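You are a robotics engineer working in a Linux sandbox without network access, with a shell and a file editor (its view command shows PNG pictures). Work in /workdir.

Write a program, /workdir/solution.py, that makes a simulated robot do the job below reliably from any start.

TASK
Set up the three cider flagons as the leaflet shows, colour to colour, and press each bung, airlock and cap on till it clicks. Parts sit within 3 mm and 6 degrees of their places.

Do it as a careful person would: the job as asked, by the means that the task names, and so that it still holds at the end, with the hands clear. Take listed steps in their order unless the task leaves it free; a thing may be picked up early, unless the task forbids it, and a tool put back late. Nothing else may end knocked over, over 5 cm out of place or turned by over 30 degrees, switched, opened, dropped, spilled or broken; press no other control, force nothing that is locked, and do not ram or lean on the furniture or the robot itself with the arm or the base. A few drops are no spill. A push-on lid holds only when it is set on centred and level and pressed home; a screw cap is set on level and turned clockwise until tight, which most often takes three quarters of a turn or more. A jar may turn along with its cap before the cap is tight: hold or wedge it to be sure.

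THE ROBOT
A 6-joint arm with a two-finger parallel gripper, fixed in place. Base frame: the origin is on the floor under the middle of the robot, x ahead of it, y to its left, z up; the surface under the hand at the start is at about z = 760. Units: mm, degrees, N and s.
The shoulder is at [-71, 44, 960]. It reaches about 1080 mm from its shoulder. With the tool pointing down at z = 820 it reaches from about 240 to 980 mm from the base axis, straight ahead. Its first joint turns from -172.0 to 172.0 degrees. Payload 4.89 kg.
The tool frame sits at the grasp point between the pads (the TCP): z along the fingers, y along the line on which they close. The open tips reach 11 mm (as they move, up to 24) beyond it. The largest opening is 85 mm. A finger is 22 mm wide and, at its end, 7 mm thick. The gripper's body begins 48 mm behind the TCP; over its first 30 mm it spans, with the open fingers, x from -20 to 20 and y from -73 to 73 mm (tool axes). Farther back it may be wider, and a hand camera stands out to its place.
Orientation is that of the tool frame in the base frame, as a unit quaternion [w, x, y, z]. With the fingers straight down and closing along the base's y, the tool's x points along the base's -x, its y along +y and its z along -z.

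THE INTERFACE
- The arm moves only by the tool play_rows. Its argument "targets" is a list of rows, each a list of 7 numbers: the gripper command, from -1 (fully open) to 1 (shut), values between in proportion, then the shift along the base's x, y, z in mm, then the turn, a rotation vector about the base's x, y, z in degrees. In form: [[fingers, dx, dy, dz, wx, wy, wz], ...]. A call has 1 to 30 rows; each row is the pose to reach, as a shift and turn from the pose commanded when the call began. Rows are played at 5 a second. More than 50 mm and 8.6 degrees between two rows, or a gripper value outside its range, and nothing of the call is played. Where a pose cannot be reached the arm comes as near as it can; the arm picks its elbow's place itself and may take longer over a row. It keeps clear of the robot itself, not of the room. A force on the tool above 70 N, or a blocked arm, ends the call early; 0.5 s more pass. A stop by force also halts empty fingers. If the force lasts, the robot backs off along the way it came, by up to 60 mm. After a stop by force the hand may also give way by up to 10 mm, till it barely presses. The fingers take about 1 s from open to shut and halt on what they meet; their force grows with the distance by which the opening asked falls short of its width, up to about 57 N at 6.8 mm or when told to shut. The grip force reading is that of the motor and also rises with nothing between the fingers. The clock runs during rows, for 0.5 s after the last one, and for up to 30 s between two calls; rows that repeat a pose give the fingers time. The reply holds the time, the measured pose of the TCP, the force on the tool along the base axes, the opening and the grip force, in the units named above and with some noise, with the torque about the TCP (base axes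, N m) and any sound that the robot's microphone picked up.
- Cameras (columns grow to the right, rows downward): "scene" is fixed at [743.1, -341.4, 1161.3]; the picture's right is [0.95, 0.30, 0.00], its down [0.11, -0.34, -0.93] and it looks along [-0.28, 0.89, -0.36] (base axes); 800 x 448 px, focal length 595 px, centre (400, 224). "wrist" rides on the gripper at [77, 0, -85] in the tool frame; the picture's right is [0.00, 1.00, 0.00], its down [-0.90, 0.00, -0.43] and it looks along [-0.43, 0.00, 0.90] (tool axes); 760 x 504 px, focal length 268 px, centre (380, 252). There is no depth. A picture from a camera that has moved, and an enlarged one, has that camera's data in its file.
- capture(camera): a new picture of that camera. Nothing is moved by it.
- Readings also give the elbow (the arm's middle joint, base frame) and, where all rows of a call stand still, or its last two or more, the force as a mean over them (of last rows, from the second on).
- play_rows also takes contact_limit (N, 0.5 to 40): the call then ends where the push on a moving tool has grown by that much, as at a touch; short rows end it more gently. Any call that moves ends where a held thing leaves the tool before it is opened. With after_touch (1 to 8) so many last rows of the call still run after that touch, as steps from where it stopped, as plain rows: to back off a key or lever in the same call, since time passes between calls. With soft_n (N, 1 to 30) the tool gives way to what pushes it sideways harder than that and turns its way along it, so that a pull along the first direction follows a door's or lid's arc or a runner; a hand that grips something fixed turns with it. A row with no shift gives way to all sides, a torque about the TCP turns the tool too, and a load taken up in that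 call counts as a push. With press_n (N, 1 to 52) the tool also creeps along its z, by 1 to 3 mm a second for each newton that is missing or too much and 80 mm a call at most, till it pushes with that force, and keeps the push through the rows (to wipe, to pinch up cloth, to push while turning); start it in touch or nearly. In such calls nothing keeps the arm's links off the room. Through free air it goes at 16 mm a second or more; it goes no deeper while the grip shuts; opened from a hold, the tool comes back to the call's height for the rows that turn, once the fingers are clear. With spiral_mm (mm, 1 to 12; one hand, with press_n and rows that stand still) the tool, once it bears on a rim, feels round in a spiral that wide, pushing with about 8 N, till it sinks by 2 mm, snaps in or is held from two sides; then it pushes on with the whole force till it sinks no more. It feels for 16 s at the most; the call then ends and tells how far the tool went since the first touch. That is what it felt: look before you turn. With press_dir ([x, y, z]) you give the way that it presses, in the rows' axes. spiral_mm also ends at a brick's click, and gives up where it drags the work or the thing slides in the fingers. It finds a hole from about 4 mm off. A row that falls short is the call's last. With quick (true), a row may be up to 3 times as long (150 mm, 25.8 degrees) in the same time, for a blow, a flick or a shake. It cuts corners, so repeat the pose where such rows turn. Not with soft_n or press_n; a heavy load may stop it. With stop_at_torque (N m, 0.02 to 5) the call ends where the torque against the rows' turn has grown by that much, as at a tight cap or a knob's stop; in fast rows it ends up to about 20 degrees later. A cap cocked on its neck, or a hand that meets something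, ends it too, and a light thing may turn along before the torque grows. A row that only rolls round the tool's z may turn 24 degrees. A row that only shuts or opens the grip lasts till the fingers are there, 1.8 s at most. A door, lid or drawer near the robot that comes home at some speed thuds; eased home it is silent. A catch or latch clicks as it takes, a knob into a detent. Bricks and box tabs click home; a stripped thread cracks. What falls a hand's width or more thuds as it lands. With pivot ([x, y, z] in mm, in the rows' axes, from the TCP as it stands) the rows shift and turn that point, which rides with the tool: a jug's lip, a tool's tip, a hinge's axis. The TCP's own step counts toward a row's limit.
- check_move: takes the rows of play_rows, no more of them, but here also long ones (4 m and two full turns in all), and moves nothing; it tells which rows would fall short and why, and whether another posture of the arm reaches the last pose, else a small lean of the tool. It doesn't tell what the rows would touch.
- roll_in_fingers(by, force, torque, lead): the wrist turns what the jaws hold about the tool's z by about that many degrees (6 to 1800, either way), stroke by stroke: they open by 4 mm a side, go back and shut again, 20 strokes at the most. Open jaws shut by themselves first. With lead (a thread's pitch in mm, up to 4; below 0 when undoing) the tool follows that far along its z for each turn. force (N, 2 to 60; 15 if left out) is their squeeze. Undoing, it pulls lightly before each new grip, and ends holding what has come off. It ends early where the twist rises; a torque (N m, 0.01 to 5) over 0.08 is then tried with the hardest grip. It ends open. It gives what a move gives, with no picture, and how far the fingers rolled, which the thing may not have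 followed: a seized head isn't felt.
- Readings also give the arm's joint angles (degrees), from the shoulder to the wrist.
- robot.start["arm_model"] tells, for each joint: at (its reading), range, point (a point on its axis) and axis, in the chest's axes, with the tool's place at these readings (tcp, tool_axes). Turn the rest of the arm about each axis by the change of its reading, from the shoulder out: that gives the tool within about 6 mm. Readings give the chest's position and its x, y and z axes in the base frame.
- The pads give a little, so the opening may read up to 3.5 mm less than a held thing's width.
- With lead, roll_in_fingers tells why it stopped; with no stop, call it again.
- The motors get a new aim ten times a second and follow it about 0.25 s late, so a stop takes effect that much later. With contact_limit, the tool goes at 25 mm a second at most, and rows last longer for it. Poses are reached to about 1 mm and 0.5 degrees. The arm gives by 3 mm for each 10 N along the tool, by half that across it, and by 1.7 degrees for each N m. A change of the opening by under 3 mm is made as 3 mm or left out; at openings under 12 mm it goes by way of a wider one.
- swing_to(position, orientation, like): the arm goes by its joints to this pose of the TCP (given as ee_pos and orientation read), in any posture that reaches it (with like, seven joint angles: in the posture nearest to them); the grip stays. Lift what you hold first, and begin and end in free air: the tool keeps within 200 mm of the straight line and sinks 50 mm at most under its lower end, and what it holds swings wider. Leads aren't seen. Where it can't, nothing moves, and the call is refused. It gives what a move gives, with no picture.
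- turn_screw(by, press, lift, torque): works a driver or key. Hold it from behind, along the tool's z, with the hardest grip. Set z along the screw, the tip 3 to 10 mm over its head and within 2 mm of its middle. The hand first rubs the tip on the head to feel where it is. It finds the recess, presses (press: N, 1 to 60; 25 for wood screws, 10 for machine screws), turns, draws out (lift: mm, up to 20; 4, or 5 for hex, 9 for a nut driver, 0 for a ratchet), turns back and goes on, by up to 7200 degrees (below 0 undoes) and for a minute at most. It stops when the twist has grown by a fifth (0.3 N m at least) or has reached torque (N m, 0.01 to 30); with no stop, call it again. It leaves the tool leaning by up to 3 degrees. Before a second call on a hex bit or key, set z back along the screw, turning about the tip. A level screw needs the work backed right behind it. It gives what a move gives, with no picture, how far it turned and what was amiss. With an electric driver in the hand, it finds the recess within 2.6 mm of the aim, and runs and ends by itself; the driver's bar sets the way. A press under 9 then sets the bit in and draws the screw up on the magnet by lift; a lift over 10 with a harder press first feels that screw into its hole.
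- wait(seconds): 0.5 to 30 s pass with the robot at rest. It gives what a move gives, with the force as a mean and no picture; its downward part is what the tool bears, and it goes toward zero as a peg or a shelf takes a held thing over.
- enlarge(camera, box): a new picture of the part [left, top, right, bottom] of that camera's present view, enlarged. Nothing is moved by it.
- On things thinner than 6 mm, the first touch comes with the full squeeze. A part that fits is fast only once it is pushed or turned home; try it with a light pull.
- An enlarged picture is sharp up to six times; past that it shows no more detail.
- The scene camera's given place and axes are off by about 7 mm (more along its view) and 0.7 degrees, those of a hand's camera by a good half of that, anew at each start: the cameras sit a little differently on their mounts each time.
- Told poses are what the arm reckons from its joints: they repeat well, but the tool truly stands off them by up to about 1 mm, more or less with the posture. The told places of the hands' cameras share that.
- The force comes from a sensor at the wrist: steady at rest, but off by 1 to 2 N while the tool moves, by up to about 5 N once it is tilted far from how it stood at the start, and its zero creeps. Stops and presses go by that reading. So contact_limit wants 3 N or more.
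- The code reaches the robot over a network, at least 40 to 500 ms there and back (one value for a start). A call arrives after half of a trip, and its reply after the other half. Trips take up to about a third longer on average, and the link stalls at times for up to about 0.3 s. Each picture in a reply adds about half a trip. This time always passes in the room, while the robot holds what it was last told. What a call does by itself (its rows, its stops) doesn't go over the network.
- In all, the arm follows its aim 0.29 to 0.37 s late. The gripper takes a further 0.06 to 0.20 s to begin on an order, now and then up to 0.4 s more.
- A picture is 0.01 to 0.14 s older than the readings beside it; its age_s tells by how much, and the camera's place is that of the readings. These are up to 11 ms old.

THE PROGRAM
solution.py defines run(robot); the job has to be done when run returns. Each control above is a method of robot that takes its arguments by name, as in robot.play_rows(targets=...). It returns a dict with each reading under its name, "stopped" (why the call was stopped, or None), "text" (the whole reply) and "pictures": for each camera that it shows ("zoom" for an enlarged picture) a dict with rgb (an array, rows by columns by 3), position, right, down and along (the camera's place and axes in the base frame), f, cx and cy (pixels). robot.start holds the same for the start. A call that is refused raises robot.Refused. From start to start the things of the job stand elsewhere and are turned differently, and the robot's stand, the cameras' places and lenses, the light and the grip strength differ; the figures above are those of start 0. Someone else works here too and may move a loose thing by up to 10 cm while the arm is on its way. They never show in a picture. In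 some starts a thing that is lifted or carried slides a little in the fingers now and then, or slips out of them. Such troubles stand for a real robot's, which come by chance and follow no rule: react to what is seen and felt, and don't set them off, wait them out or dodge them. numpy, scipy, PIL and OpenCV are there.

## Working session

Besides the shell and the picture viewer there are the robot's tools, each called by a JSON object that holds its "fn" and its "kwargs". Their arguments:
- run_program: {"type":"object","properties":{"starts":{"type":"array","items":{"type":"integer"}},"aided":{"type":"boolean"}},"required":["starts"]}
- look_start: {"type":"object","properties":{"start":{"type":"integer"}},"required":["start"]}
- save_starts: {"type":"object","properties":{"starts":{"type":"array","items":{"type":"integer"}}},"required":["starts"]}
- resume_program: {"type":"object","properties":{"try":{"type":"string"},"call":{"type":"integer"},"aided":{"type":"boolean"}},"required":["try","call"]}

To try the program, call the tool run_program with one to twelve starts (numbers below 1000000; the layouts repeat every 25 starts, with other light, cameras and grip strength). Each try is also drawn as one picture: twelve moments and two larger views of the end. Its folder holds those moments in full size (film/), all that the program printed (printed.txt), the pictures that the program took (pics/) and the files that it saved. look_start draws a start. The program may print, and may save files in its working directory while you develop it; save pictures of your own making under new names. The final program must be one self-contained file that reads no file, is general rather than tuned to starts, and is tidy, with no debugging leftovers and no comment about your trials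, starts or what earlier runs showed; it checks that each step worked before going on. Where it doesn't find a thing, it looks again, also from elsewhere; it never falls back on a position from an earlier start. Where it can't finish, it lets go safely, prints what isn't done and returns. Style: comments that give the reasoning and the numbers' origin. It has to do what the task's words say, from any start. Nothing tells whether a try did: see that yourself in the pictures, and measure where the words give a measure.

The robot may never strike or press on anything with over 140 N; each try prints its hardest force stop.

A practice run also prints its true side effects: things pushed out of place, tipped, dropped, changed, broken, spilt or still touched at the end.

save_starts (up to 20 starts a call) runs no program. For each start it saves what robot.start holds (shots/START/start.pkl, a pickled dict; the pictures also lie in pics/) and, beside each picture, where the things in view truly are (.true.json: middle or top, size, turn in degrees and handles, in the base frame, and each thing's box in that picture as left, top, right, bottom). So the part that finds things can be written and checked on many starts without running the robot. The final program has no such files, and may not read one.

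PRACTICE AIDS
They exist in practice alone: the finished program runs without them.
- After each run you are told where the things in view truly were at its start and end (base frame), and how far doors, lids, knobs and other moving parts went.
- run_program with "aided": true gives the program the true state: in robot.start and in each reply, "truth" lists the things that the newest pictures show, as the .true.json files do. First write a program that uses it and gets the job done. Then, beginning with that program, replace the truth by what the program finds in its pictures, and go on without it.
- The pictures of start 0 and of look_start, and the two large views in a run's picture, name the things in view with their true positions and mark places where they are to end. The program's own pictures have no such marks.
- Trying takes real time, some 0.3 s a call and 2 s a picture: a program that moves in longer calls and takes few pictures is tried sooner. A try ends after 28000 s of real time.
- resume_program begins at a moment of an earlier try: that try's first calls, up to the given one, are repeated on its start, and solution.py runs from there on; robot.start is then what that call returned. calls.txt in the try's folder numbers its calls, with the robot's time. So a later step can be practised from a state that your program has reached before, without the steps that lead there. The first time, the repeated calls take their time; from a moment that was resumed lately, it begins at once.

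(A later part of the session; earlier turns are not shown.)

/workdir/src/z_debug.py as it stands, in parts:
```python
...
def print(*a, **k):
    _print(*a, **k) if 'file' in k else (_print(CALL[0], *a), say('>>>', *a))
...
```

{"fn": "run_program", "kwargs": {"starts": [201,203,205,207,208,209,211,213,215,219,220,222]}}

```text
start 201: the program ran to its end; ended at 2004 s after 929 calls; force stops 0; side effects: none; picture: runs/042_start201/film.png
truly, at the start (base frame, mm): stoneware flagon middle [613.0, 686.0, 807.0], turned -80.0 degrees; stoneware flagon middle [817.0, 671.0, 807.0], turned -69.0 degrees; stoneware flagon middle [432.0, 661.0, 807.0], turned -129.0 degrees; bung middle [732.0, 550.0, 753.0], turned 52.0 degrees; airlock middle [535.0, 415.0, 756.0], turned -68.0 degrees; dust cap middle [652.0, 113.0, 746.0], turned -93.0 degrees; bung middle [412.0, 473.0, 753.0], turned 85.0 degrees; airlock middle [663.0, 316.0, 762.0], turned 148.0 degrees; dust cap middle [447.0, 269.0, 746.0], turned -94.0 degrees; bung middle [756.0, 454.0, 753.0], turned -10.0 degrees; airlock middle [673.0, 253.0, 756.0], turned 95.0 degrees; dust cap middle [468.0, 384.0, 746.0], turned -98.0 degrees; apple middle [230.0, 872.0, 793.0], turned 162.0 degrees; apple middle [320.0, 870.0, 792.0], turned 85.0 degrees; apple middle [410.0, 871.0, 791.0], turned 170.0 degrees
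truly, at the end (base frame, mm): stoneware flagon middle [659.0, 544.0, 813.0], turned -88.0 degrees; stoneware flagon middle [659.0, 435.0, 813.0], turned -91.0 degrees; stoneware flagon middle [659.0, 328.0, 813.0], turned -92.0 degrees; bung middle [659.0, 544.0, 881.0], turned -88.0 degrees; airlock middle [659.0, 544.0, 907.0], turned -39.0 degrees; dust cap middle [659.0, 544.0, 940.0], turned 130.0 degrees; bung middle [659.0, 436.0, 881.0], turned 0.0 degrees; airlock middle [659.0, 436.0, 907.0], turned -54.0 degrees; dust cap middle [659.0, 436.0, 940.0], turned 177.0 degrees; bung middle [659.0, 328.0, 881.0], turned -3.0 degrees; airlock middle [659.0, 328.0, 907.0], turned -62.0 degrees; dust cap middle [659.0, 328.0, 940.0], turned -147.0 degrees; cider flagons leaflet middle [890.0, 383.0, 873.0], turned -90.0 degrees
truly, parts that move: left balance pan turns from -10 (shut) to 10 (open) degrees: 0 at the start, 0 to 0 on the way, 0 at the end
Trying again: stopped in row 4: the held thing left the tool; the commanded pose is now the measured one
Trying again: the red airlock is not on its flagon
All three flagons are set up.

start 203: the program ran to its end; ended at 1493 s after 776 calls; force stops 0; side effects: none; picture: runs/042_start203/film.png
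truly, at the start (base frame, mm): stoneware flagon middle [502.0, 720.0, 807.0], turned -4.0 degrees; stoneware flagon middle [594.0, 843.0, 807.0], turned -130.0 degrees; stoneware flagon middle [324.0, 557.0, 807.0], turned -1.0 degrees; bung middle [745.0, 295.0, 753.0], turned -57.0 degrees; airlock middle [592.0, 376.0, 756.0], turned -177.0 degrees; dust cap middle [689.0, 339.0, 746.0], turned -11.0 degrees; bung middle [400.0, 472.0, 753.0], turned -47.0 degrees; airlock middle [451.0, 489.0, 756.0], turned -151.0 degrees; dust cap middle [894.0, 309.0, 746.0], turned -173.0 degrees; bung middle [783.0, 552.0, 753.0], turned 7.0 degrees; airlock middle [613.0, 417.0, 756.0], turned -142.0 degrees; dust cap middle [680.0, 206.0, 746.0], turned -178.0 degrees
truly, at the end (base frame, mm): stoneware flagon middle [576.0, 638.0, 813.0], turned -43.0 degrees; stoneware flagon middle [652.0, 562.0, 813.0], turned -45.0 degrees; stoneware flagon middle [728.0, 484.0, 813.0], turned -46.0 degrees; bung middle [576.0, 638.0, 881.0], turned -43.0 degrees; airlock middle [576.0, 638.0, 907.0], turned 180.0 degrees; dust cap middle [576.0, 638.0, 940.0], turned -57.0 degrees; bung middle [652.0, 562.0, 881.0], turned -137.0 degrees; airlock middle [652.0, 562.0, 907.0], turned -82.0 degrees; dust cap middle [652.0, 562.0, 940.0], turned 97.0 degrees; bung middle [728.0, 484.0, 881.0], turned -46.0 degrees; airlock middle [728.0, 484.0, 907.0], turned 75.0 degrees; dust cap middle [728.0, 484.0, 940.0], turned 137.0 degrees
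truly, parts that move: left balance pan turns from -10 (shut) to 10 (open) degrees: 0 at the start, 0 to 0 on the way, 0 at the end
Trying again: stopped in row 3: the held thing left the tool; the commanded pose is now the measured one
All three flagons are set up.

start 205: the program ran to its end; ended at 1755 s after 836 calls; force stops 0; side effects: none; picture: runs/042_start205/film.png
truly, at the start (base frame, mm): stoneware flagon middle [508.0, 696.0, 807.0], turned -36.0 degrees; stoneware flagon middle [661.0, 695.0, 807.0], turned 137.0 degrees; stoneware flagon middle [474.0, 566.0, 807.0], turned 138.0 degrees; bung middle [356.0, 574.0, 753.0], turned -132.0 degrees; airlock middle [661.0, 376.0, 756.0], turned -147.0 degrees; dust cap middle [561.0, 423.0, 746.0], turned 40.0 degrees; bung middle [482.0, 432.0, 753.0], turned 87.0 degrees; airlock middle [660.0, 196.0, 756.0], turned -98.0 degrees; dust cap middle [512.0, 330.0, 746.0], turned -171.0 degrees; bung middle [415.0, 404.0, 753.0], turned 113.0 degrees; airlock middle [986.0, 379.0, 756.0], turned -164.0 degrees; dust cap middle [631.0, 358.0, 746.0], turned -108.0 degrees; apple middle [141.0, 594.0, 792.0], turned 130.0 degrees; apple middle [204.0, 659.0, 791.0], turned -145.0 degrees; apple middle [76.0, 532.0, 793.0], turned -153.0 degrees; quince middle [293.0, 739.0, 801.0], turned 44.0 degrees
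truly, at the end (base frame, mm): stoneware flagon middle [613.0, 601.0, 813.0], turned -43.0 degrees; stoneware flagon middle [689.0, 525.0, 813.0], turned -45.0 degrees; stoneware flagon middle [763.0, 449.0, 813.0], turned -46.0 degrees; bung middle [613.0, 601.0, 881.0], turned 48.0 degrees; airlock middle [613.0, 601.0, 907.0], turned 40.0 degrees; dust cap middle [613.0, 601.0, 940.0], turned 158.0 degrees; bung middle [689.0, 525.0, 881.0], turned -133.0 degrees; airlock middle [689.0, 525.0, 907.0], turned -45.0 degrees; dust cap middle [689.0, 525.0, 940.0], turned 130.0 degrees; bung middle [763.0, 449.0, 881.0], turned -45.0 degrees; airlock middle [763.0, 449.0, 907.0], turned -50.0 degrees; dust cap middle [763.0, 449.0, 940.0], turned -93.0 degrees; airlock stand middle [850.0, 377.0, 755.0], turned -45.0 degrees
truly, parts that move: left balance pan turns from -10 (shut) to 10 (open) degrees: 0 at the start, 0 to 0 on the way, 0 at the end; balance beam turns from 0 (shut) to 8 (open) degrees: -0 at the start, -0 to -0 on the way, -0 at the end
All three flagons are set up.

start 207: the program ran to its end; ended at 1712 s after 877 calls; force stops 0; side effects: none; picture: runs/042_start207/film.png
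truly, at the start (base frame, mm): stoneware flagon middle [718.0, 181.0, 807.0], turned 169.0 degrees; stoneware flagon middle [1014.0, 175.0, 807.0], turned 140.0 degrees; stoneware flagon middle [526.0, 163.0, 807.0], turned 129.0 degrees; bung middle [618.0, -18.0, 753.0], turned -111.0 degrees; airlock middle [560.0, -224.0, 756.0], turned -151.0 degrees; dust cap middle [872.0, -202.0, 746.0], turned -12.0 degrees; bung middle [624.0, -116.0, 753.0], turned 83.0 degrees; airlock middle [683.0, -187.0, 764.0], turned -178.0 degrees; dust cap middle [527.0, -18.0, 746.0], turned -31.0 degrees; bung middle [898.0, 151.0, 753.0], turned 68.0 degrees; airlock middle [870.0, -6.0, 756.0], turned 39.0 degrees; dust cap middle [873.0, -110.0, 746.0], turned -8.0 degrees; apple middle [420.0, 370.0, 792.0], turned 85.0 degrees; apple middle [330.0, 372.0, 793.0], turned 162.0 degrees; apple middle [510.0, 371.0, 791.0], turned 170.0 degrees; right balance pan middle [525.0, 550.0, 877.0], turned to 0.0 degrees (shut -10.0, open 10.0)
truly, at the end (base frame, mm): stoneware flagon middle [758.0, 44.0, 813.0], turned -89.0 degrees; stoneware flagon middle [758.0, -64.0, 813.0], turned -91.0 degrees; stoneware flagon middle [758.0, -172.0, 813.0], turned -90.0 degrees; bung middle [758.0, 44.0, 881.0], turned -178.0 degrees; airlock middle [758.0, 44.0, 907.0], turned 76.0 degrees; dust cap middle [759.0, 44.0, 940.0], turned 63.0 degrees; bung middle [758.0, -64.0, 881.0], turned 92.0 degrees; airlock middle [758.0, -64.0, 907.0], turned -159.0 degrees; dust cap middle [758.0, -64.0, 940.0], turned 43.0 degrees; bung middle [758.0, -172.0, 881.0], turned 1.0 degrees; airlock middle [758.0, -172.0, 907.0], turned -81.0 degrees; dust cap middle [758.0, -172.0, 940.0],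 turned 67.0 degrees
truly, parts that move: right balance pan turns from -10 (shut) to 10 (open) degrees: 0 at the start, 0 to 0 on the way, 0 at the end; left balance pan turns from -10 (shut) to 10 (open) degrees: 0 at the start, 0 to 0 on the way, 0 at the end; balance beam turns from 0 (shut) to 8 (open) degrees: -0 at the start, -0 to -0 on the way, -0 at the end
Trying again: stopped in row 5: the held thing left the tool; the commanded pose is now the measured one
Trying again: the yellow bung does not find its way in
All three flagons are set up.

start 208: the program ran to its end; ended at 1759 s after 832 calls; force stops 1, the hardest at 70 N; side effects: none; picture: runs/042_start208/film.png
truly, at the start (base frame, mm): stoneware flagon middle [536.0, 753.0, 807.0], turned -3.0 degrees; stoneware flagon middle [630.0, 879.0, 807.0], turned 55.0 degrees; stoneware flagon middle [355.0, 536.0, 807.0], turned -50.0 degrees; bung middle [745.0, 228.0, 753.0], turned -133.0 degrees; airlock middle [723.0, 374.0, 756.0], turned 87.0 degrees; dust cap middle [887.0, 372.0, 746.0], turned -59.0 degrees; bung middle [613.0, 496.0, 753.0], turned -133.0 degrees; airlock middle [803.0, 637.0, 756.0], turned -128.0 degrees; dust cap middle [518.0, 301.0, 746.0], turned 80.0 degrees; bung middle [451.0, 598.0, 753.0], turned -148.0 degrees; airlock middle [982.0, 438.0, 756.0], turned -115.0 degrees; dust cap middle [615.0, 377.0, 746.0], turned 99.0 degrees
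truly, at the end (base frame, mm): stoneware flagon middle [611.0, 672.0, 813.0], turned -43.0 degrees; stoneware flagon middle [689.0, 596.0, 813.0], turned -45.0 degrees; stoneware flagon middle [765.0, 519.0, 813.0], turned -46.0 degrees; bung middle [611.0, 672.0, 881.0], turned -43.0 degrees; airlock middle [611.0, 672.0, 907.0], turned -45.0 degrees; dust cap middle [611.0, 672.0, 940.0], turned -14.0 degrees; bung middle [689.0, 596.0, 881.0], turned -134.0 degrees; airlock middle [689.0, 596.0, 907.0], turned -51.0 degrees; dust cap middle [689.0, 596.0, 940.0], turned -134.0 degrees; bung middle [765.0, 519.0, 881.0], turned -52.0 degrees; airlock middle [765.0, 519.0, 907.0], turned -67.0 degrees; dust cap middle [765.0, 519.0, 940.0], turned -112.0 degrees; airlock stand middle [850.0, 448.0, 755.0], turned -45.0 degrees
truly, parts that move: right balance pan turns from -10 (shut) to 10 (open) degrees: 0 at the start, 0 to 0 on the way, 0 at the end; left balance pan turns from -10 (shut) to 10 (open) degrees: 0 at the start, 0 to 0 on the way, 0 at the end
Trying again: stopped in row 5: the held thing left the tool; the commanded pose is now the measured one
Trying again: the yellow cap is no longer where it was seen
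All three flagons are set up.

start 209: the program ran to its end; ended at 1687 s after 781 calls; force stops 0; side effects: none; picture: runs/042_start209/film.png
truly, at the start (base frame, mm): stoneware flagon middle [509.0, 701.0, 807.0], turned 10.0 degrees; stoneware flagon middle [619.0, 810.0, 807.0], turned 140.0 degrees; stoneware flagon middle [382.0, 561.0, 807.0], turned -8.0 degrees; bung middle [804.0, 541.0, 753.0], turned 174.0 degrees; airlock middle [736.0, 588.0, 760.0], turned 25.0 degrees; dust cap middle [520.0, 351.0, 746.0], turned 66.0 degrees; bung middle [634.0, 381.0, 753.0], turned 31.0 degrees; airlock middle [785.0, 466.0, 763.0], turned 174.0 degrees; dust cap middle [632.0, 293.0, 746.0], turned 94.0 degrees; bung middle [569.0, 442.0, 753.0], turned -68.0 degrees; airlock middle [772.0, 255.0, 756.0], turned 141.0 degrees; dust cap middle [487.0, 437.0, 746.0], turned 158.0 degrees; apple middle [141.0, 594.0, 792.0], turned 130.0 degrees; apple middle [204.0, 659.0, 791.0], turned -145.0 degrees
truly, at the end (base frame, mm): stoneware flagon middle [613.0, 602.0, 813.0], turned -45.0 degrees; stoneware flagon middle [689.0, 525.0, 813.0], turned -45.0 degrees; stoneware flagon middle [765.0, 449.0, 813.0], turned -45.0 degrees; bung middle [613.0, 602.0, 881.0], turned 135.0 degrees; airlock middle [613.0, 602.0, 907.0], turned -35.0 degrees; dust cap middle [613.0, 602.0, 940.0], turned 13.0 degrees; bung middle [689.0, 525.0, 881.0], turned -42.0 degrees; airlock middle [689.0, 525.0, 907.0], turned -96.0 degrees; dust cap middle [689.0, 525.0, 940.0], turned -116.0 degrees; bung middle [765.0, 449.0, 881.0], turned 136.0 degrees; airlock middle [765.0, 449.0, 907.0], turned -120.0 degrees; dust cap middle [765.0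, 449.0, 940.0], turned -142.0 degrees; airlock stand middle [851.0, 377.0, 755.0], turned -45.0 degrees
truly, parts that move: left balance pan turns from -10 (shut) to 10 (open) degrees: 0 at the start, 0 to 0 on the way, 0 at the end
Trying again: the yellow airlock is no longer where it was seen
All three flagons are set up.

start 211: the program ran to its end; ended at 1553 s after 701 calls; force stops 0; side effects: none; picture: runs/042_start211/film.png
truly, at the start (base frame, mm): stoneware flagon middle [217.0, 743.0, 807.0], turned -36.0 degrees; stoneware flagon middle [299.0, 871.0, 807.0], turned 32.0 degrees; stoneware flagon middle [153.0, 562.0, 807.0], turned -58.0 degrees; bung middle [452.0, 778.0, 753.0], turned 132.0 degrees; airlock middle [626.0, 592.0, 756.0], turned -22.0 degrees; dust cap middle [323.0, 540.0, 746.0], turned -130.0 degrees; bung middle [547.0, 686.0, 753.0], turned 72.0 degrees; airlock middle [553.0, 502.0, 775.0], turned 126.0 degrees; dust cap middle [438.0, 389.0, 746.0], turned -133.0 degrees; bung middle [100.0, 633.0, 753.0], turned 30.0 degrees; airlock middle [372.0, 479.0, 756.0], turned -10.0 degrees; dust cap middle [223.0, 484.0, 746.0], turned 110.0 degrees; apple middle [-106.0, 700.0, 792.0], turned 130.0 degrees
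truly, at the end (base frame, mm): stoneware flagon middle [364.0, 709.0, 813.0], turned -43.0 degrees; stoneware flagon middle [441.0, 632.0, 813.0], turned -44.0 degrees; stoneware flagon middle [517.0, 555.0, 813.0], turned -43.0 degrees; bung middle [364.0, 709.0, 881.0], turned 137.0 degrees; airlock middle [364.0, 709.0, 907.0], turned -118.0 degrees; dust cap middle [365.0, 709.0, 940.0], turned -130.0 degrees; bung middle [441.0, 632.0, 881.0], turned 45.0 degrees; airlock middle [441.0, 632.0, 907.0], turned 124.0 degrees; dust cap middle [441.0, 632.0, 940.0], turned 13.0 degrees; bung middle [517.0, 555.0, 881.0], turned 139.0 degrees; airlock middle [517.0, 555.0, 907.0], turned -45.0 degrees; dust cap middle [517.0, 555.0, 940.0], turned 110.0 degrees; quince middle [46.0, 845.0, 801.0], turned 44.0 degrees
truly, parts that move: left balance pan turns from -10 (shut) to 10 (open) degrees: 0 at the start, 0 to 0 on the way, 0 at the end
Trying again: stopped in row 4: the held thing left the tool; the commanded pose is now the measured one
All three flagons are set up.

start 213: the program ran to its end; ended at 1637 s after 781 calls; force stops 0; side effects: none; picture: runs/042_start213/film.png
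truly, at the start (base frame, mm): stoneware flagon middle [456.0, 689.0, 807.0], turned -22.0 degrees; stoneware flagon middle [557.0, 806.0, 807.0], turned -143.0 degrees; stoneware flagon middle [558.0, 454.0, 807.0], turned 127.0 degrees; bung middle [706.0, 341.0, 753.0], turned 135.0 degrees; airlock middle [794.0, 502.0, 781.0], turned 120.0 degrees; dust cap middle [801.0, 316.0, 746.0], turned -155.0 degrees; bung middle [503.0, 577.0, 753.0], turned 15.0 degrees; airlock middle [572.0, 287.0, 756.0], turned 175.0 degrees; dust cap middle [951.0, 429.0, 746.0], turned 147.0 degrees; bung middle [470.0, 487.0, 753.0], turned -93.0 degrees; airlock middle [811.0, 626.0, 756.0], turned -16.0 degrees; dust cap middle [755.0, 238.0, 746.0], turned -112.0 degrees; cheese mould middle [919.0, 174.0, 771.0], turned -45.0 degrees; cheese mould middle [877.0, 266.0, 771.0], turned -45.0 degrees
truly, at the end (base frame, mm): stoneware flagon middle [610.0, 674.0, 813.0], turned -43.0 degrees; stoneware flagon middle [687.0, 597.0, 813.0], turned -46.0 degrees; stoneware flagon middle [765.0, 521.0, 813.0], turned -44.0 degrees; bung middle [610.0, 674.0, 881.0], turned -134.0 degrees; airlock middle [610.0, 674.0, 907.0], turned 144.0 degrees; dust cap middle [610.0, 674.0, 940.0], turned -80.0 degrees; bung middle [687.0, 597.0, 881.0], turned -46.0 degrees; airlock middle [687.0, 597.0, 907.0], turned -78.0 degrees; dust cap middle [687.0, 597.0, 940.0], turned -94.0 degrees; bung middle [765.0, 521.0, 881.0], turned -134.0 degrees; airlock middle [765.0, 521.0, 907.0], turned -51.0 degrees; dust cap middle [765.0, 521.0, 940.0], turned 38.0 degrees; airlock stand middle [850.0, 448.0, 755.0], turned -45.0 degrees
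truly, parts that move: balance beam turns from 0 (shut) to 8 (open) degrees: -0 at the start, -0 to -0 on the way, -0 at the end; right balance pan turns from -10 (shut) to 10 (open) degrees: 0 at the start, 0 to 0 on the way, 0 at the end; left balance pan turns from -10 (shut) to 10 (open) degrees: 0 at the start, 0 to 0 on the way, 0 at the end
Trying again: the yellow airlock is no longer where it was seen
All three flagons are set up.

start 215: the program ran to its end; ended at 1670 s after 730 calls; force stops 0; side effects: none; picture: runs/042_start215/film.png
truly, at the start (base frame, mm): stoneware flagon middle [464.0, 738.0, 807.0], turned -114.0 degrees; stoneware flagon middle [584.0, 854.0, 807.0], turned -73.0 degrees; stoneware flagon middle [337.0, 521.0, 807.0], turned -161.0 degrees; bung middle [416.0, 444.0, 753.0], turned -149.0 degrees; airlock middle [663.0, 558.0, 762.0], turned -165.0 degrees; dust cap middle [509.0, 420.0, 746.0], turned 29.0 degrees; bung middle [734.0, 615.0, 753.0], turned -36.0 degrees; airlock middle [539.0, 439.0, 756.0], turned 31.0 degrees; dust cap middle [712.0, 318.0, 746.0], turned 3.0 degrees; bung middle [633.0, 730.0, 753.0], turned -64.0 degrees; airlock middle [572.0, 230.0, 756.0], turned -120.0 degrees; dust cap middle [577.0, 342.0, 746.0], turned -89.0 degrees; apple middle [105.0, 630.0, 792.0], turned 130.0 degrees; apple middle [41.0, 567.0, 793.0], turned -153.0 degrees; apple middle [169.0, 694.0, 791.0], turned -145.0 degrees; quince middle [258.0, 774.0, 801.0], turned 44.0 degrees
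truly, at the end (base frame, mm): stoneware flagon middle [575.0, 638.0, 813.0], turned -43.0 degrees; stoneware flagon middle [654.0, 561.0, 813.0], turned -45.0 degrees; stoneware flagon middle [729.0, 483.0, 813.0], turned -45.0 degrees; bung middle [575.0, 638.0, 881.0], turned 139.0 degrees; airlock middle [575.0, 638.0, 907.0], turned -52.0 degrees; dust cap middle [575.0, 638.0, 940.0], turned 179.0 degrees; bung middle [654.0, 561.0, 881.0], turned -135.0 degrees; airlock middle [654.0, 561.0, 907.0], turned -179.0 degrees; dust cap middle [654.0, 561.0, 940.0], turned -42.0 degrees; bung middle [729.0, 483.0, 881.0], turned 47.0 degrees; airlock middle [729.0, 483.0, 907.0], turned -60.0 degrees; dust cap middle [729.0, 483.0, 940.0], turned 32.0 degrees
truly, parts that move: left balance pan turns from -10 (shut) to 10 (open) degrees: 0 at the start, 0 to 0 on the way, 0 at the end
All three flagons are set up.

start 219: the program ran to its end; ended at 1835 s after 778 calls; force stops 0; side effects: none; picture: runs/042_start219/film.png
truly, at the start (base frame, mm): stoneware flagon middle [406.0, 389.0, 807.0], turned 160.0 degrees; stoneware flagon middle [524.0, 847.0, 807.0], turned 72.0 degrees; stoneware flagon middle [288.0, 561.0, 807.0], turned -112.0 degrees; bung middle [351.0, 466.0, 753.0], turned -166.0 degrees; airlock middle [651.0, 622.0, 756.0], turned -40.0 degrees; dust cap middle [507.0, 286.0, 746.0], turned 51.0 degrees; bung middle [410.0, 750.0, 753.0], turned 100.0 degrees; airlock middle [855.0, 349.0, 756.0], turned 59.0 degrees; dust cap middle [600.0, 282.0, 746.0], turned -54.0 degrees; bung middle [603.0, 688.0, 753.0], turned 103.0 degrees; airlock middle [715.0, 568.0, 756.0], turned -50.0 degrees; dust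 cap middle [479.0, 472.0, 746.0], turned -131.0 degrees; cheese mould middle [771.0, 231.0, 771.0], turned -45.0 degrees; cheese mould middle [813.0, 139.0, 771.0], turned -45.0 degrees; curd middle [893.0, 247.0, 769.0], turned -45.0 degrees; airlock stand middle [745.0, 412.0, 755.0], turned -45.0 degrees
truly, at the end (base frame, mm): stoneware flagon middle [505.0, 638.0, 813.0], turned -44.0 degrees; stoneware flagon middle [583.0, 561.0, 813.0], turned -45.0 degrees; stoneware flagon middle [657.0, 485.0, 813.0], turned -45.0 degrees; bung middle [505.0, 638.0, 881.0], turned 138.0 degrees; airlock middle [505.0, 638.0, 907.0], turned -57.0 degrees; dust cap middle [505.0, 638.0, 940.0], turned -159.0 degrees; bung middle [583.0, 561.0, 881.0], turned -133.0 degrees; airlock middle [583.0, 561.0, 907.0], turned -105.0 degrees; dust cap middle [583.0, 561.0, 940.0], turned -99.0 degrees; bung middle [657.0, 485.0, 881.0], turned 45.0 degrees; airlock middle [657.0, 485.0, 907.0], turned -55.0 degrees; dust cap middle [657.0, 485.0, 940.0], turned -131.0 degrees
truly, parts that move: left balance pan turns from -10 (shut) to 10 (open) degrees: 0 at the start, 0 to 0 on the way, 0 at the end
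Trying again: the red flagon is no longer where it was seen
All three flagons are set up.

start 220: the program ran to its end; ended at 1434 s after 752 calls; force stops 0; side effects: none; picture: runs/042_start220/film.png
truly, at the start (base frame, mm): stoneware flagon middle [464.0, 680.0, 807.0], turned -106.0 degrees; stoneware flagon middle [598.0, 862.0, 807.0], turned -3.0 degrees; stoneware flagon middle [452.0, 495.0, 807.0], turned -60.0 degrees; bung middle [599.0, 511.0, 753.0], turned -18.0 degrees; airlock middle [691.0, 705.0, 760.0], turned 73.0 degrees; dust cap middle [833.0, 592.0, 746.0], turned -115.0 degrees; bung middle [633.0, 392.0, 753.0], turned -125.0 degrees; airlock middle [743.0, 430.0, 763.0], turned -118.0 degrees; dust cap middle [658.0, 475.0, 746.0], turned 123.0 degrees; bung middle [543.0, 539.0, 753.0], turned 4.0 degrees; airlock middle [751.0, 299.0, 756.0], turned 0.0 degrees; dust cap middle [356.0, 621.0, 746.0], turned -17.0 degrees
truly, at the end (base frame, mm): stoneware flagon middle [610.0, 673.0, 813.0], turned -45.0 degrees; stoneware flagon middle [689.0, 597.0, 813.0], turned -43.0 degrees; stoneware flagon middle [765.0, 521.0, 813.0], turned -44.0 degrees; bung middle [610.0, 673.0, 881.0], turned -44.0 degrees; airlock middle [610.0, 673.0, 907.0], turned -64.0 degrees; dust cap middle [610.0, 673.0, 940.0], turned 21.0 degrees; bung middle [689.0, 597.0, 881.0], turned -43.0 degrees; airlock middle [689.0, 597.0, 907.0], turned -90.0 degrees; dust cap middle [689.0, 597.0, 940.0], turned -147.0 degrees; bung middle [765.0, 521.0, 881.0], turned 135.0 degrees; airlock middle [765.0, 521.0, 907.0], turned -119.0 degrees; dust cap middle [765.0, 521.0, 940.0], turned 58.0 degrees; airlock stand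 middle [850.0, 448.0, 755.0], turned -45.0 degrees
truly, parts that move: left balance pan turns from -10 (shut) to 10 (open) degrees: 0 at the start, 0 to 0 on the way, 0 at the end; balance beam turns from 0 (shut) to 8 (open) degrees: -0 at the start, -0 to -0 on the way, -0 at the end
All three flagons are set up.

start 222: the program ran to its end; ended at 1570 s after 771 calls; force stops 0; side effects: none; picture: runs/042_start222/film.png
truly, at the start (base frame, mm): stoneware flagon middle [433.0, 672.0, 807.0], turned -38.0 degrees; stoneware flagon middle [547.0, 818.0, 807.0], turned 77.0 degrees; stoneware flagon middle [323.0, 526.0, 807.0], turned -16.0 degrees; bung middle [715.0, 620.0, 753.0], turned -68.0 degrees; airlock middle [704.0, 319.0, 756.0], turned -30.0 degrees; dust cap middle [541.0, 488.0, 746.0], turned -70.0 degrees; bung middle [488.0, 424.0, 753.0], turned 99.0 degrees; airlock middle [899.0, 350.0, 756.0], turned -113.0 degrees; dust cap middle [584.0, 316.0, 746.0], turned -73.0 degrees; bung middle [591.0, 420.0, 753.0], turned -75.0 degrees; airlock middle [749.0, 201.0, 756.0], turned -71.0 degrees; dust cap middle [461.0, 539.0, 746.0], turned 78.0 degrees; apple middle [41.0, 567.0, 793.0], turned -153.0 degrees; apple middle [106.0, 630.0, 792.0], turned 130.0 degrees; apple middle [169.0, 694.0, 791.0], turned -145.0 degrees; quince middle [258.0, 774.0, 801.0], turned 44.0 degrees
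truly, at the end (base frame, mm): stoneware flagon middle [577.0, 638.0, 813.0], turned -46.0 degrees; stoneware flagon middle [654.0, 560.0, 813.0], turned -44.0 degrees; stoneware flagon middle [730.0, 485.0, 813.0], turned -43.0 degrees; bung middle [577.0, 638.0, 881.0], turned -137.0 degrees; airlock middle [577.0, 638.0, 907.0], turned 160.0 degrees; dust cap middle [577.0, 638.0, 940.0], turned -175.0 degrees; bung middle [654.0, 560.0, 881.0], turned 47.0 degrees; airlock middle [654.0, 560.0, 907.0], turned -36.0 degrees; dust cap middle [654.0, 560.0, 940.0], turned -116.0 degrees; bung middle [730.0, 485.0, 881.0], turned 49.0 degrees; airlock middle [730.0, 485.0, 907.0], turned -61.0 degrees; dust cap middle [730.0, 485.0, 940.0], turned 77.0 degrees
truly, parts that move: right balance pan turns from -10 (shut) to 10 (open) degrees: 0 at the start, 0 to 0 on the way, 0 at the end; left balance pan turns from -10 (shut) to 10 (open) degrees: 0 at the start, 0 to 0 on the way, 0 at the end
All three flagons are set up.
```

```bash
cd /workdir; cmp solution.py old/final_v1.py && echo final
python - <<'E'
import json,glob
d='042_start208'
L=[l.split() for l in open(f'runs/{d}/calls.txt') if l[0].isdigit()]
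t=[float(l[1]) for l in L]; dt=[0]+[round(b-a,1) for a,b in zip(t,t[1:])]
print(' '.join((f'\n[{l[0]}] ' if i%20==0 else '')+(str(x) if l[3]=='play_rows' else l[3][0].upper()) for i,(l,x) in enumerate(zip(L,dt)) if 200<=i<680))
E
```

```text
final

[201] C E 6.1 E 1.7 4.9 4.1 E 1.5 3.1 2.0 1.9 1.7 E 5.9 3.9 E 2.4 3.5 1.9 
[221] 1.7 5.2 C E 5.1 1.9 C E 5.3 C E 4.7 C E 3.6 5.1 3.8 E 1.5 2.9 
[241] 2.0 1.9 2.3 E 5.4 3.3 E E 3.5 2.3 1.4 1.5 1.5 1.5 1.4 1.5 1.5 1.4 1.5 1.5 
[261] 1.4 2.7 1.9 1.9 2.9 2.3 1.7 1.2 3.4 1.9 2.9 2.3 1.3 3.0 2.3 1.9 1.0 1.1 1.2 1.1 
[281] 1.0 1.1 1.1 1.0 1.1 1.1 1.1 1.0 1.1 1.1 1.0 1.1 1.1 1.1 1.4 1.5 1.7 1.6 4.9 C 
[301] E 5.1 1.8 C E 5.1 1.5 1.3 3.0 2.1 1.9 1.7 2.4 1.7 1.5 1.8 1.7 4.8 C E 
[321] 5.1 2.1 C E 5.4 1.7 1.5 1.2 3.1 2.1 1.1 1.2 1.9 1.7 4.8 C E 5.1 2.1 C 
[341] E 4.9 C E 4.7 C E 4.7 4.9 4.9 2.1 E 1.5 2.9 2.2 1.9 2.3 E 5.4 E 
[361] E 2.7 1.2 2.6 1.4 1.5 1.5 1.4 1.5 1.5 1.4 1.5 1.5 2.7 1.8 1.9 2.9 2.3 1.7 2.8 
[381] 1.5 1.5 1.4 1.5 1.5 1.5 1.4 1.5 1.3 1.7 1.2 2.8 1.9 5.2 C E 5.1 2.1 C E 
[401] 5.1 2.2 1.3 2.9 2.1 1.8 1.7 2.7 1.6 1.5 1.9 1.7 4.8 C E 5.1 1.9 C E 4.5 
[421] C E 4.8 C E 4.0 3.9 E 1.5 2.9 2.0 1.9 2.3 E 5.4 5.3 E E 2.7 1.2 
[441] 3.7 1.8 1.7 3.1 2.3 1.7 3.4 1.8 2.9 2.3 1.3 3.0 2.1 1.9 1.0 1.1 1.1 1.1 1.0 1.1 
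[461] 1.1 1.1 1.0 1.1 1.7 1.4 1.9 1.7 4.6 C E 5.1 1.9 C E 5.8 1.4 1.3 3.1 2.0 
[481] 1.9 1.7 2.5 1.6 1.5 2.1 1.6 5.1 C E 5.1 1.7 C E 5.4 1.7 1.4 1.3 3.1 2.0 
[501] 1.1 1.9 1.8 1.7 4.9 C E 5.1 1.7 C E 4.5 C E 4.5 C E 2.2 4.3 E 
[521] 1.5 2.9 2.1 1.8 2.3 E 5.5 4.9 3.1 E E 2.5 1.2 4.3 2.3 1.7 4.1 1.9 1.6 1.3 
[541] 2.8 1.5 1.4 1.5 1.5 1.4 1.5 1.5 1.5 2.2 1.4 4.1 C E 5.1 1.7 C E 5.4 1.4 
[561] 1.7 2.9 1.6 4.4 C E 5.1 2.0 C E 5.4 C E 4.3 C E 2.8 4.9 1.9 E 
[581] 1.5 2.8 1.9 1.9 2.3 E 5.5 3.2 E E 2.5 4.2 1.8 1.9 4.1 2.1 1.7 1.2 2.8 1.4 
[601] 1.5 1.5 1.5 1.4 1.9 2.2 1.6 4.1 C E 5.1 2.1 C E 5.9 C E 4.6 C E 
[621] 2.8 5.1 1.9 E 1.5 2.9 2.1 1.9 2.2 E 5.5 2.7 E E 2.5 4.2 1.9 1.7 4.7 1.8 
[641] 1.7 2.7 1.5 1.4 1.5 1.5 1.5 1.4 1.5 1.9 2.3 1.7 4.0 C E 6.0 2.1 C E 5.6 
[661] 1.7 C E 6.1 1.4 C E 3.7 4.2 E 1.4 3.1 2.5 1.9 2.3 E 5.2 3.1 E E
```

```bash
cd /workdir; grep -h "centred\|  stack \|twisted\|pressed" runs/039_start139/say.txt | sed -n 4,16p | cut -c1-150; n=$(grep -h "centred" runs/039_start139/say.txt | head -1 | cut -d' ' -f1); awk -v n=$n '$1>=n-13 && $1<=n' runs/039_start139/trace.txt | cut -c1-170
```

```text
271 t637   pressed red bung SILENT
298 t670   twisted home red bung
306 t685   stack red astray 3.9 err [-1.2 -0.   0.8] tilt 0/0 label -1 bungrel 2 [-108.7   -1.6    6. ]
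318 t709   centred red flagon
326 t727   stack red astray 0.9 err [-0.5  0.2  0.8] tilt 0/0 label -1 bungrel 3 [-108.4   -1.8    6. ]
361 t804   pressed yellow bung clicked
369 t819   stack yellow astray 0.3 err [-0.6  0.8  0.8] tilt 0/0 label -2 bungrel 3 [-0.3 -0.6  6. ]
381 t843   centred yellow flagon
389 t860   stack yellow astray 0.3 err [-0.9  0.1  0.8] tilt 0/0 label -1 bungrel 1 [ 1.  -0.9  6. ]
426 t933   pressed blue bung SILENT
450 t963   twisted home blue bung
457 t976   stack blue astray 0.1 err [-0.9 -0.3  0.8] tilt 0/0 label -1 bungrel 3 [107.   -1.7   6. ]
469 t1000   centred blue flagon
307 t690.6 n22 d [ 88.5  67.9 -73.4] at [393.2 593.4 947.2] miss [ 0.4  0.4 -0.1] F [ 0.6 -0.3  0.1] T [-0.01, 0.1, 0.01] gap 46.8/0  
308 t691.9 n3 d [0. 0. 0.] at [393.2 593.4 947.3] miss [0.4 0.4 0. ] F [ 0.5 -0.2  0.2] T [0.02, 0.11, 0.01] gap 46.8/0  
309 t693.0 n2 d [0. 0. 0.] at [393.2 593.4 947.3] miss [0.4 0.4 0. ] F [ 0.5 -0.2  0.2] T [0.01, 0.07, 0.02] gap 46.8/0  
310 t695.8 n11 d [ -0.4  -0.4 -40. ] at [392.8 592.7 907.2] miss [ 0.3  0.2 -0.1] F [ 0.   0.  -0.1] T [0.02, 0.0, 0.02] gap 46.8/0 5.0 
311 t697.7 n3 d [0. 0. 0.] at [392.9 592.5 907.3] miss [ 0.4 -0.   0. ] F [ 0.3 -0.5 -0.1] T [0.1, 0.02, 0.06] gap 29.2/50  
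312 t699.4 n5 d [ 0.   0.  -4.8] at [392.8 592.5 907.3] miss [ 0.3 -0.   4.8] F [-0.9 -1.9 10.2] T [-0.08, 0.09, 0.09] gap 29.2/51  
313 t700.9 n4 d [-0.1  0.1  0. ] at [392.7 593.  907.3] miss [0.3 0.4 4.8] F [-1.2 -2.2 11.3] T [-0.21, 0.14, 0.2] gap 29.2/50  
314 t703.1 n8 d [ 0.2 -0.2  0. ] at [393.6 592.3 907. ] miss [ 1.  -0.2  4.5] F [-0.9 -3.  10.1] T [0.13, -0.03, -0.23] gap 28.8/48  
315 t704.6 n4 d [-0.1  0.1  0. ] at [392.4 592.9 907. ] miss [-0.1  0.4  4.5] F [-1.6 -2.7 10.2] T [0.2, 0.0, 0.17] gap 28.8/49  
316 t705.9 n3 d [0.  0.  4.5] at [392.4 592.9 907.1] miss [-0.1  0.4  0.1] F [-0.2 -1.  -0.5] T [0.25, -0.02, 0.09] gap 28.8/49  
317 t707.6 n3 d [0. 0. 0.] at [393.3 592.7 907. ] miss [0.8 0.2 0. ] F [ 0.1 -0.2 -0.3] T [0.03, 0.03, 0.0] gap 47.7/0  
318 t709.1 n4 d [ 0.  0. 40.] at [392.9 592.7 946.7] miss [ 0.4  0.2 -0.3] F [-0.5 -0.2 -1. ] T [0.01, -0.07, 0.0] gap 47.7/0  
```

```bash
cd /workdir; cat > solution.py <<'E'
def run(robot):
    r = robot.capture(camera="wrist")
    print(r["ee_pos"] if "ee_pos" in r else robot.start["ee_pos"], robot.start["orientation"], robot.start["finger_gap"])
    print([(t["name"], t["centre"], t["yaw"]) for t in r["truth"] if t["name"] in ("bung", "stoneware flagon")])
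E
```

```text
(no output)
```

{"fn": "resume_program", "kwargs": {"try": "042_start208", "call": 476, "aided": true}}

```text
start 208: the program ran to its end; ended at 1044 s after 1 calls; force stops 1, the hardest at 70 N; side effects: none; picture: runs/043_start208/film.png
truly, at the start (base frame, mm): stoneware flagon middle [536.0, 753.0, 807.0], turned -3.0 degrees; stoneware flagon middle [630.0, 879.0, 807.0], turned 55.0 degrees; stoneware flagon middle [355.0, 536.0, 807.0], turned -50.0 degrees; bung middle [745.0, 228.0, 753.0], turned -133.0 degrees; airlock middle [723.0, 374.0, 756.0], turned 87.0 degrees; dust cap middle [887.0, 372.0, 746.0], turned -59.0 degrees; bung middle [613.0, 496.0, 753.0], turned -133.0 degrees; airlock middle [803.0, 637.0, 756.0], turned -128.0 degrees; dust cap middle [518.0, 301.0, 746.0], turned 80.0 degrees; bung middle [451.0, 598.0, 753.0], turned -148.0 degrees; airlock middle [982.0, 438.0, 756.0], turned -115.0 degrees; dust cap middle [615.0, 377.0, 746.0], turned 99.0 degrees
truly, at the end (base frame, mm): stoneware flagon middle [611.0, 672.0, 813.0], turned -43.0 degrees; stoneware flagon middle [689.0, 596.0, 813.0], turned -45.0 degrees; stoneware flagon middle [765.0, 520.0, 813.0], turned -41.0 degrees; bung middle [611.0, 672.0, 881.0], turned -43.0 degrees; airlock middle [723.0, 374.0, 756.0], turned 87.0 degrees; dust cap middle [887.0, 372.0, 746.0], turned -59.0 degrees; bung middle [689.0, 596.0, 881.0], turned -134.0 degrees; airlock middle [519.0, 402.0, 756.0], turned -90.0 degrees; dust cap middle [518.0, 301.0, 746.0], turned 80.0 degrees; bung middle [765.0, 520.0, 881.0], turned -36.0 degrees; airlock middle [645.0, 280.0, 756.0], turned -135.0 degrees; dust cap middle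 [615.0, 377.0, 746.0], turned 99.0 degrees; airlock stand middle [850.0, 448.0, 755.0], turned -45.0 degrees; cider flagons leaflet middle [902.0, 740.0, 873.0], turned -45.0 degrees; cheese mould middle [877.0, 266.0, 771.0], turned -45.0 degrees; curd middle [999.0, 283.0, 769.0], turned -45.0 degrees
[764.7, 518.8, 947.9] [0.0, 0.157, 0.988, -0.002] 47.7
[('stoneware flagon', [611.0, 672.0, 813.0], -43.0), ('stoneware flagon', [689.0, 596.0, 813.0], -45.0), ('stoneware flagon', [765.0, 520.0, 813.0], -41.0), ('bung', [611.0, 672.0, 881.0], -43.0), ('bung', [689.0, 596.0, 881.0], -134.0), ('bung', [765.0, 520.0, 881.0], -36.0)]
```

{"fn": "resume_program", "kwargs": {"try": "042_start208", "call": 487, "aided": true}}

```text
start 208: the program ran to its end; ended at 1065 s after 1 calls; force stops 0; side effects: none; picture: runs/044_start208/film.png
truly, at the start (base frame, mm): stoneware flagon middle [536.0, 753.0, 807.0], turned -3.0 degrees; stoneware flagon middle [630.0, 879.0, 807.0], turned 55.0 degrees; stoneware flagon middle [355.0, 536.0, 807.0], turned -50.0 degrees; bung middle [745.0, 228.0, 753.0], turned -133.0 degrees; airlock middle [723.0, 374.0, 756.0], turned 87.0 degrees; dust cap middle [887.0, 372.0, 746.0], turned -59.0 degrees; bung middle [613.0, 496.0, 753.0], turned -133.0 degrees; airlock middle [803.0, 637.0, 756.0], turned -128.0 degrees; dust cap middle [518.0, 301.0, 746.0], turned 80.0 degrees; bung middle [451.0, 598.0, 753.0], turned -148.0 degrees; airlock middle [982.0, 438.0, 756.0], turned -115.0 degrees; dust cap middle [615.0, 377.0, 746.0], turned 99.0 degrees
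truly, at the end (base frame, mm): stoneware flagon middle [611.0, 672.0, 813.0], turned -43.0 degrees; stoneware flagon middle [689.0, 596.0, 813.0], turned -45.0 degrees; stoneware flagon middle [764.0, 519.0, 813.0], turned -33.0 degrees; bung middle [611.0, 672.0, 881.0], turned -43.0 degrees; airlock middle [723.0, 374.0, 756.0], turned 87.0 degrees; dust cap middle [887.0, 372.0, 746.0], turned -59.0 degrees; bung middle [689.0, 596.0, 881.0], turned -134.0 degrees; airlock middle [519.0, 402.0, 756.0], turned -90.0 degrees; dust cap middle [518.0, 301.0, 746.0], turned 80.0 degrees; bung middle [764.0, 519.0, 881.0], turned -39.0 degrees; airlock middle [645.0, 280.0, 756.0], turned -135.0 degrees; dust cap middle [615.0, 377.0, 746.0], turned 99.0 degrees; airlock stand middle [850.0, 448.0, 755.0], turned -45.0 degrees; cider flagons leaflet middle [902.0, 740.0, 873.0], turned -45.0 degrees; cheese mould middle [877.0, 266.0, 771.0], turned -45.0 degrees; curd middle [999.0, 283.0, 769.0], turned -45.0 degrees
[763.5, 518.8, 947.7] [0.003, 0.149, 0.989, 0.001] 47.7
[('stoneware flagon', [611.0, 672.0, 813.0], -43.0), ('stoneware flagon', [689.0, 596.0, 813.0], -45.0), ('stoneware flagon', [764.0, 519.0, 813.0], -33.0), ('bung', [611.0, 672.0, 881.0], -43.0), ('bung', [689.0, 596.0, 881.0], -134.0), ('bung', [764.0, 519.0, 881.0], -39.0)]
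```

```bash
cd /workdir; cp old/final_v1.py solution.py
```

```text
(no output)
```

```bash
cd /workdir && cmp solution.py old/final_v1.py && echo same; ls; ls old; wc -l src/*; cat build.sh
```

```text
same
__pycache__
build.sh
dev.py
dims.py
dry.py
dry_a.txt
dry_b.txt
dry_c.txt
dry_d.txt
ed.py
found.pkl
mont.py
mount0.npy
old
pics
runs
shots
solution.py
src
start0
summ.py
t.py
t10.py
t11.py
t12.py
t12_026_start1.pkl
t12_026_start8.pkl
t13.py
t14.py
t15.py
t16.py
t17.py
t18.py
t19.py
t2.py
t20.py
t21.py
t22.py
t23.py
t24.py
t3.py
t4.py
t5.py
t6.py
t7.py
t8.py
t9.py
tools.py
v
e1.py
e2.py
e3.py
e4.py
final_v1.py
m1.py
m2.py
m3.py
m4.py
m5.py
m6.py
sol_034_dev.py
src_ctx5
x_flip.py
xh.py
xlib.py
   288 src/a_base.py
   166 src/b_shapes.py
   266 src/c_see.py
   320 src/d_find.py
   306 src/e_plan.py
   292 src/f_bench.py
   236 src/g_hand.py
   325 src/h_job.py
    84 src/z_debug.py
  2283 total
#!/bin/bash
cd /workdir; cat src/[a-h]_*.py > solution.py; [ "$1" = dev ] && cat src/z_debug.py >> solution.py; python -m py_compile solution.py; wc -l solution.py
```

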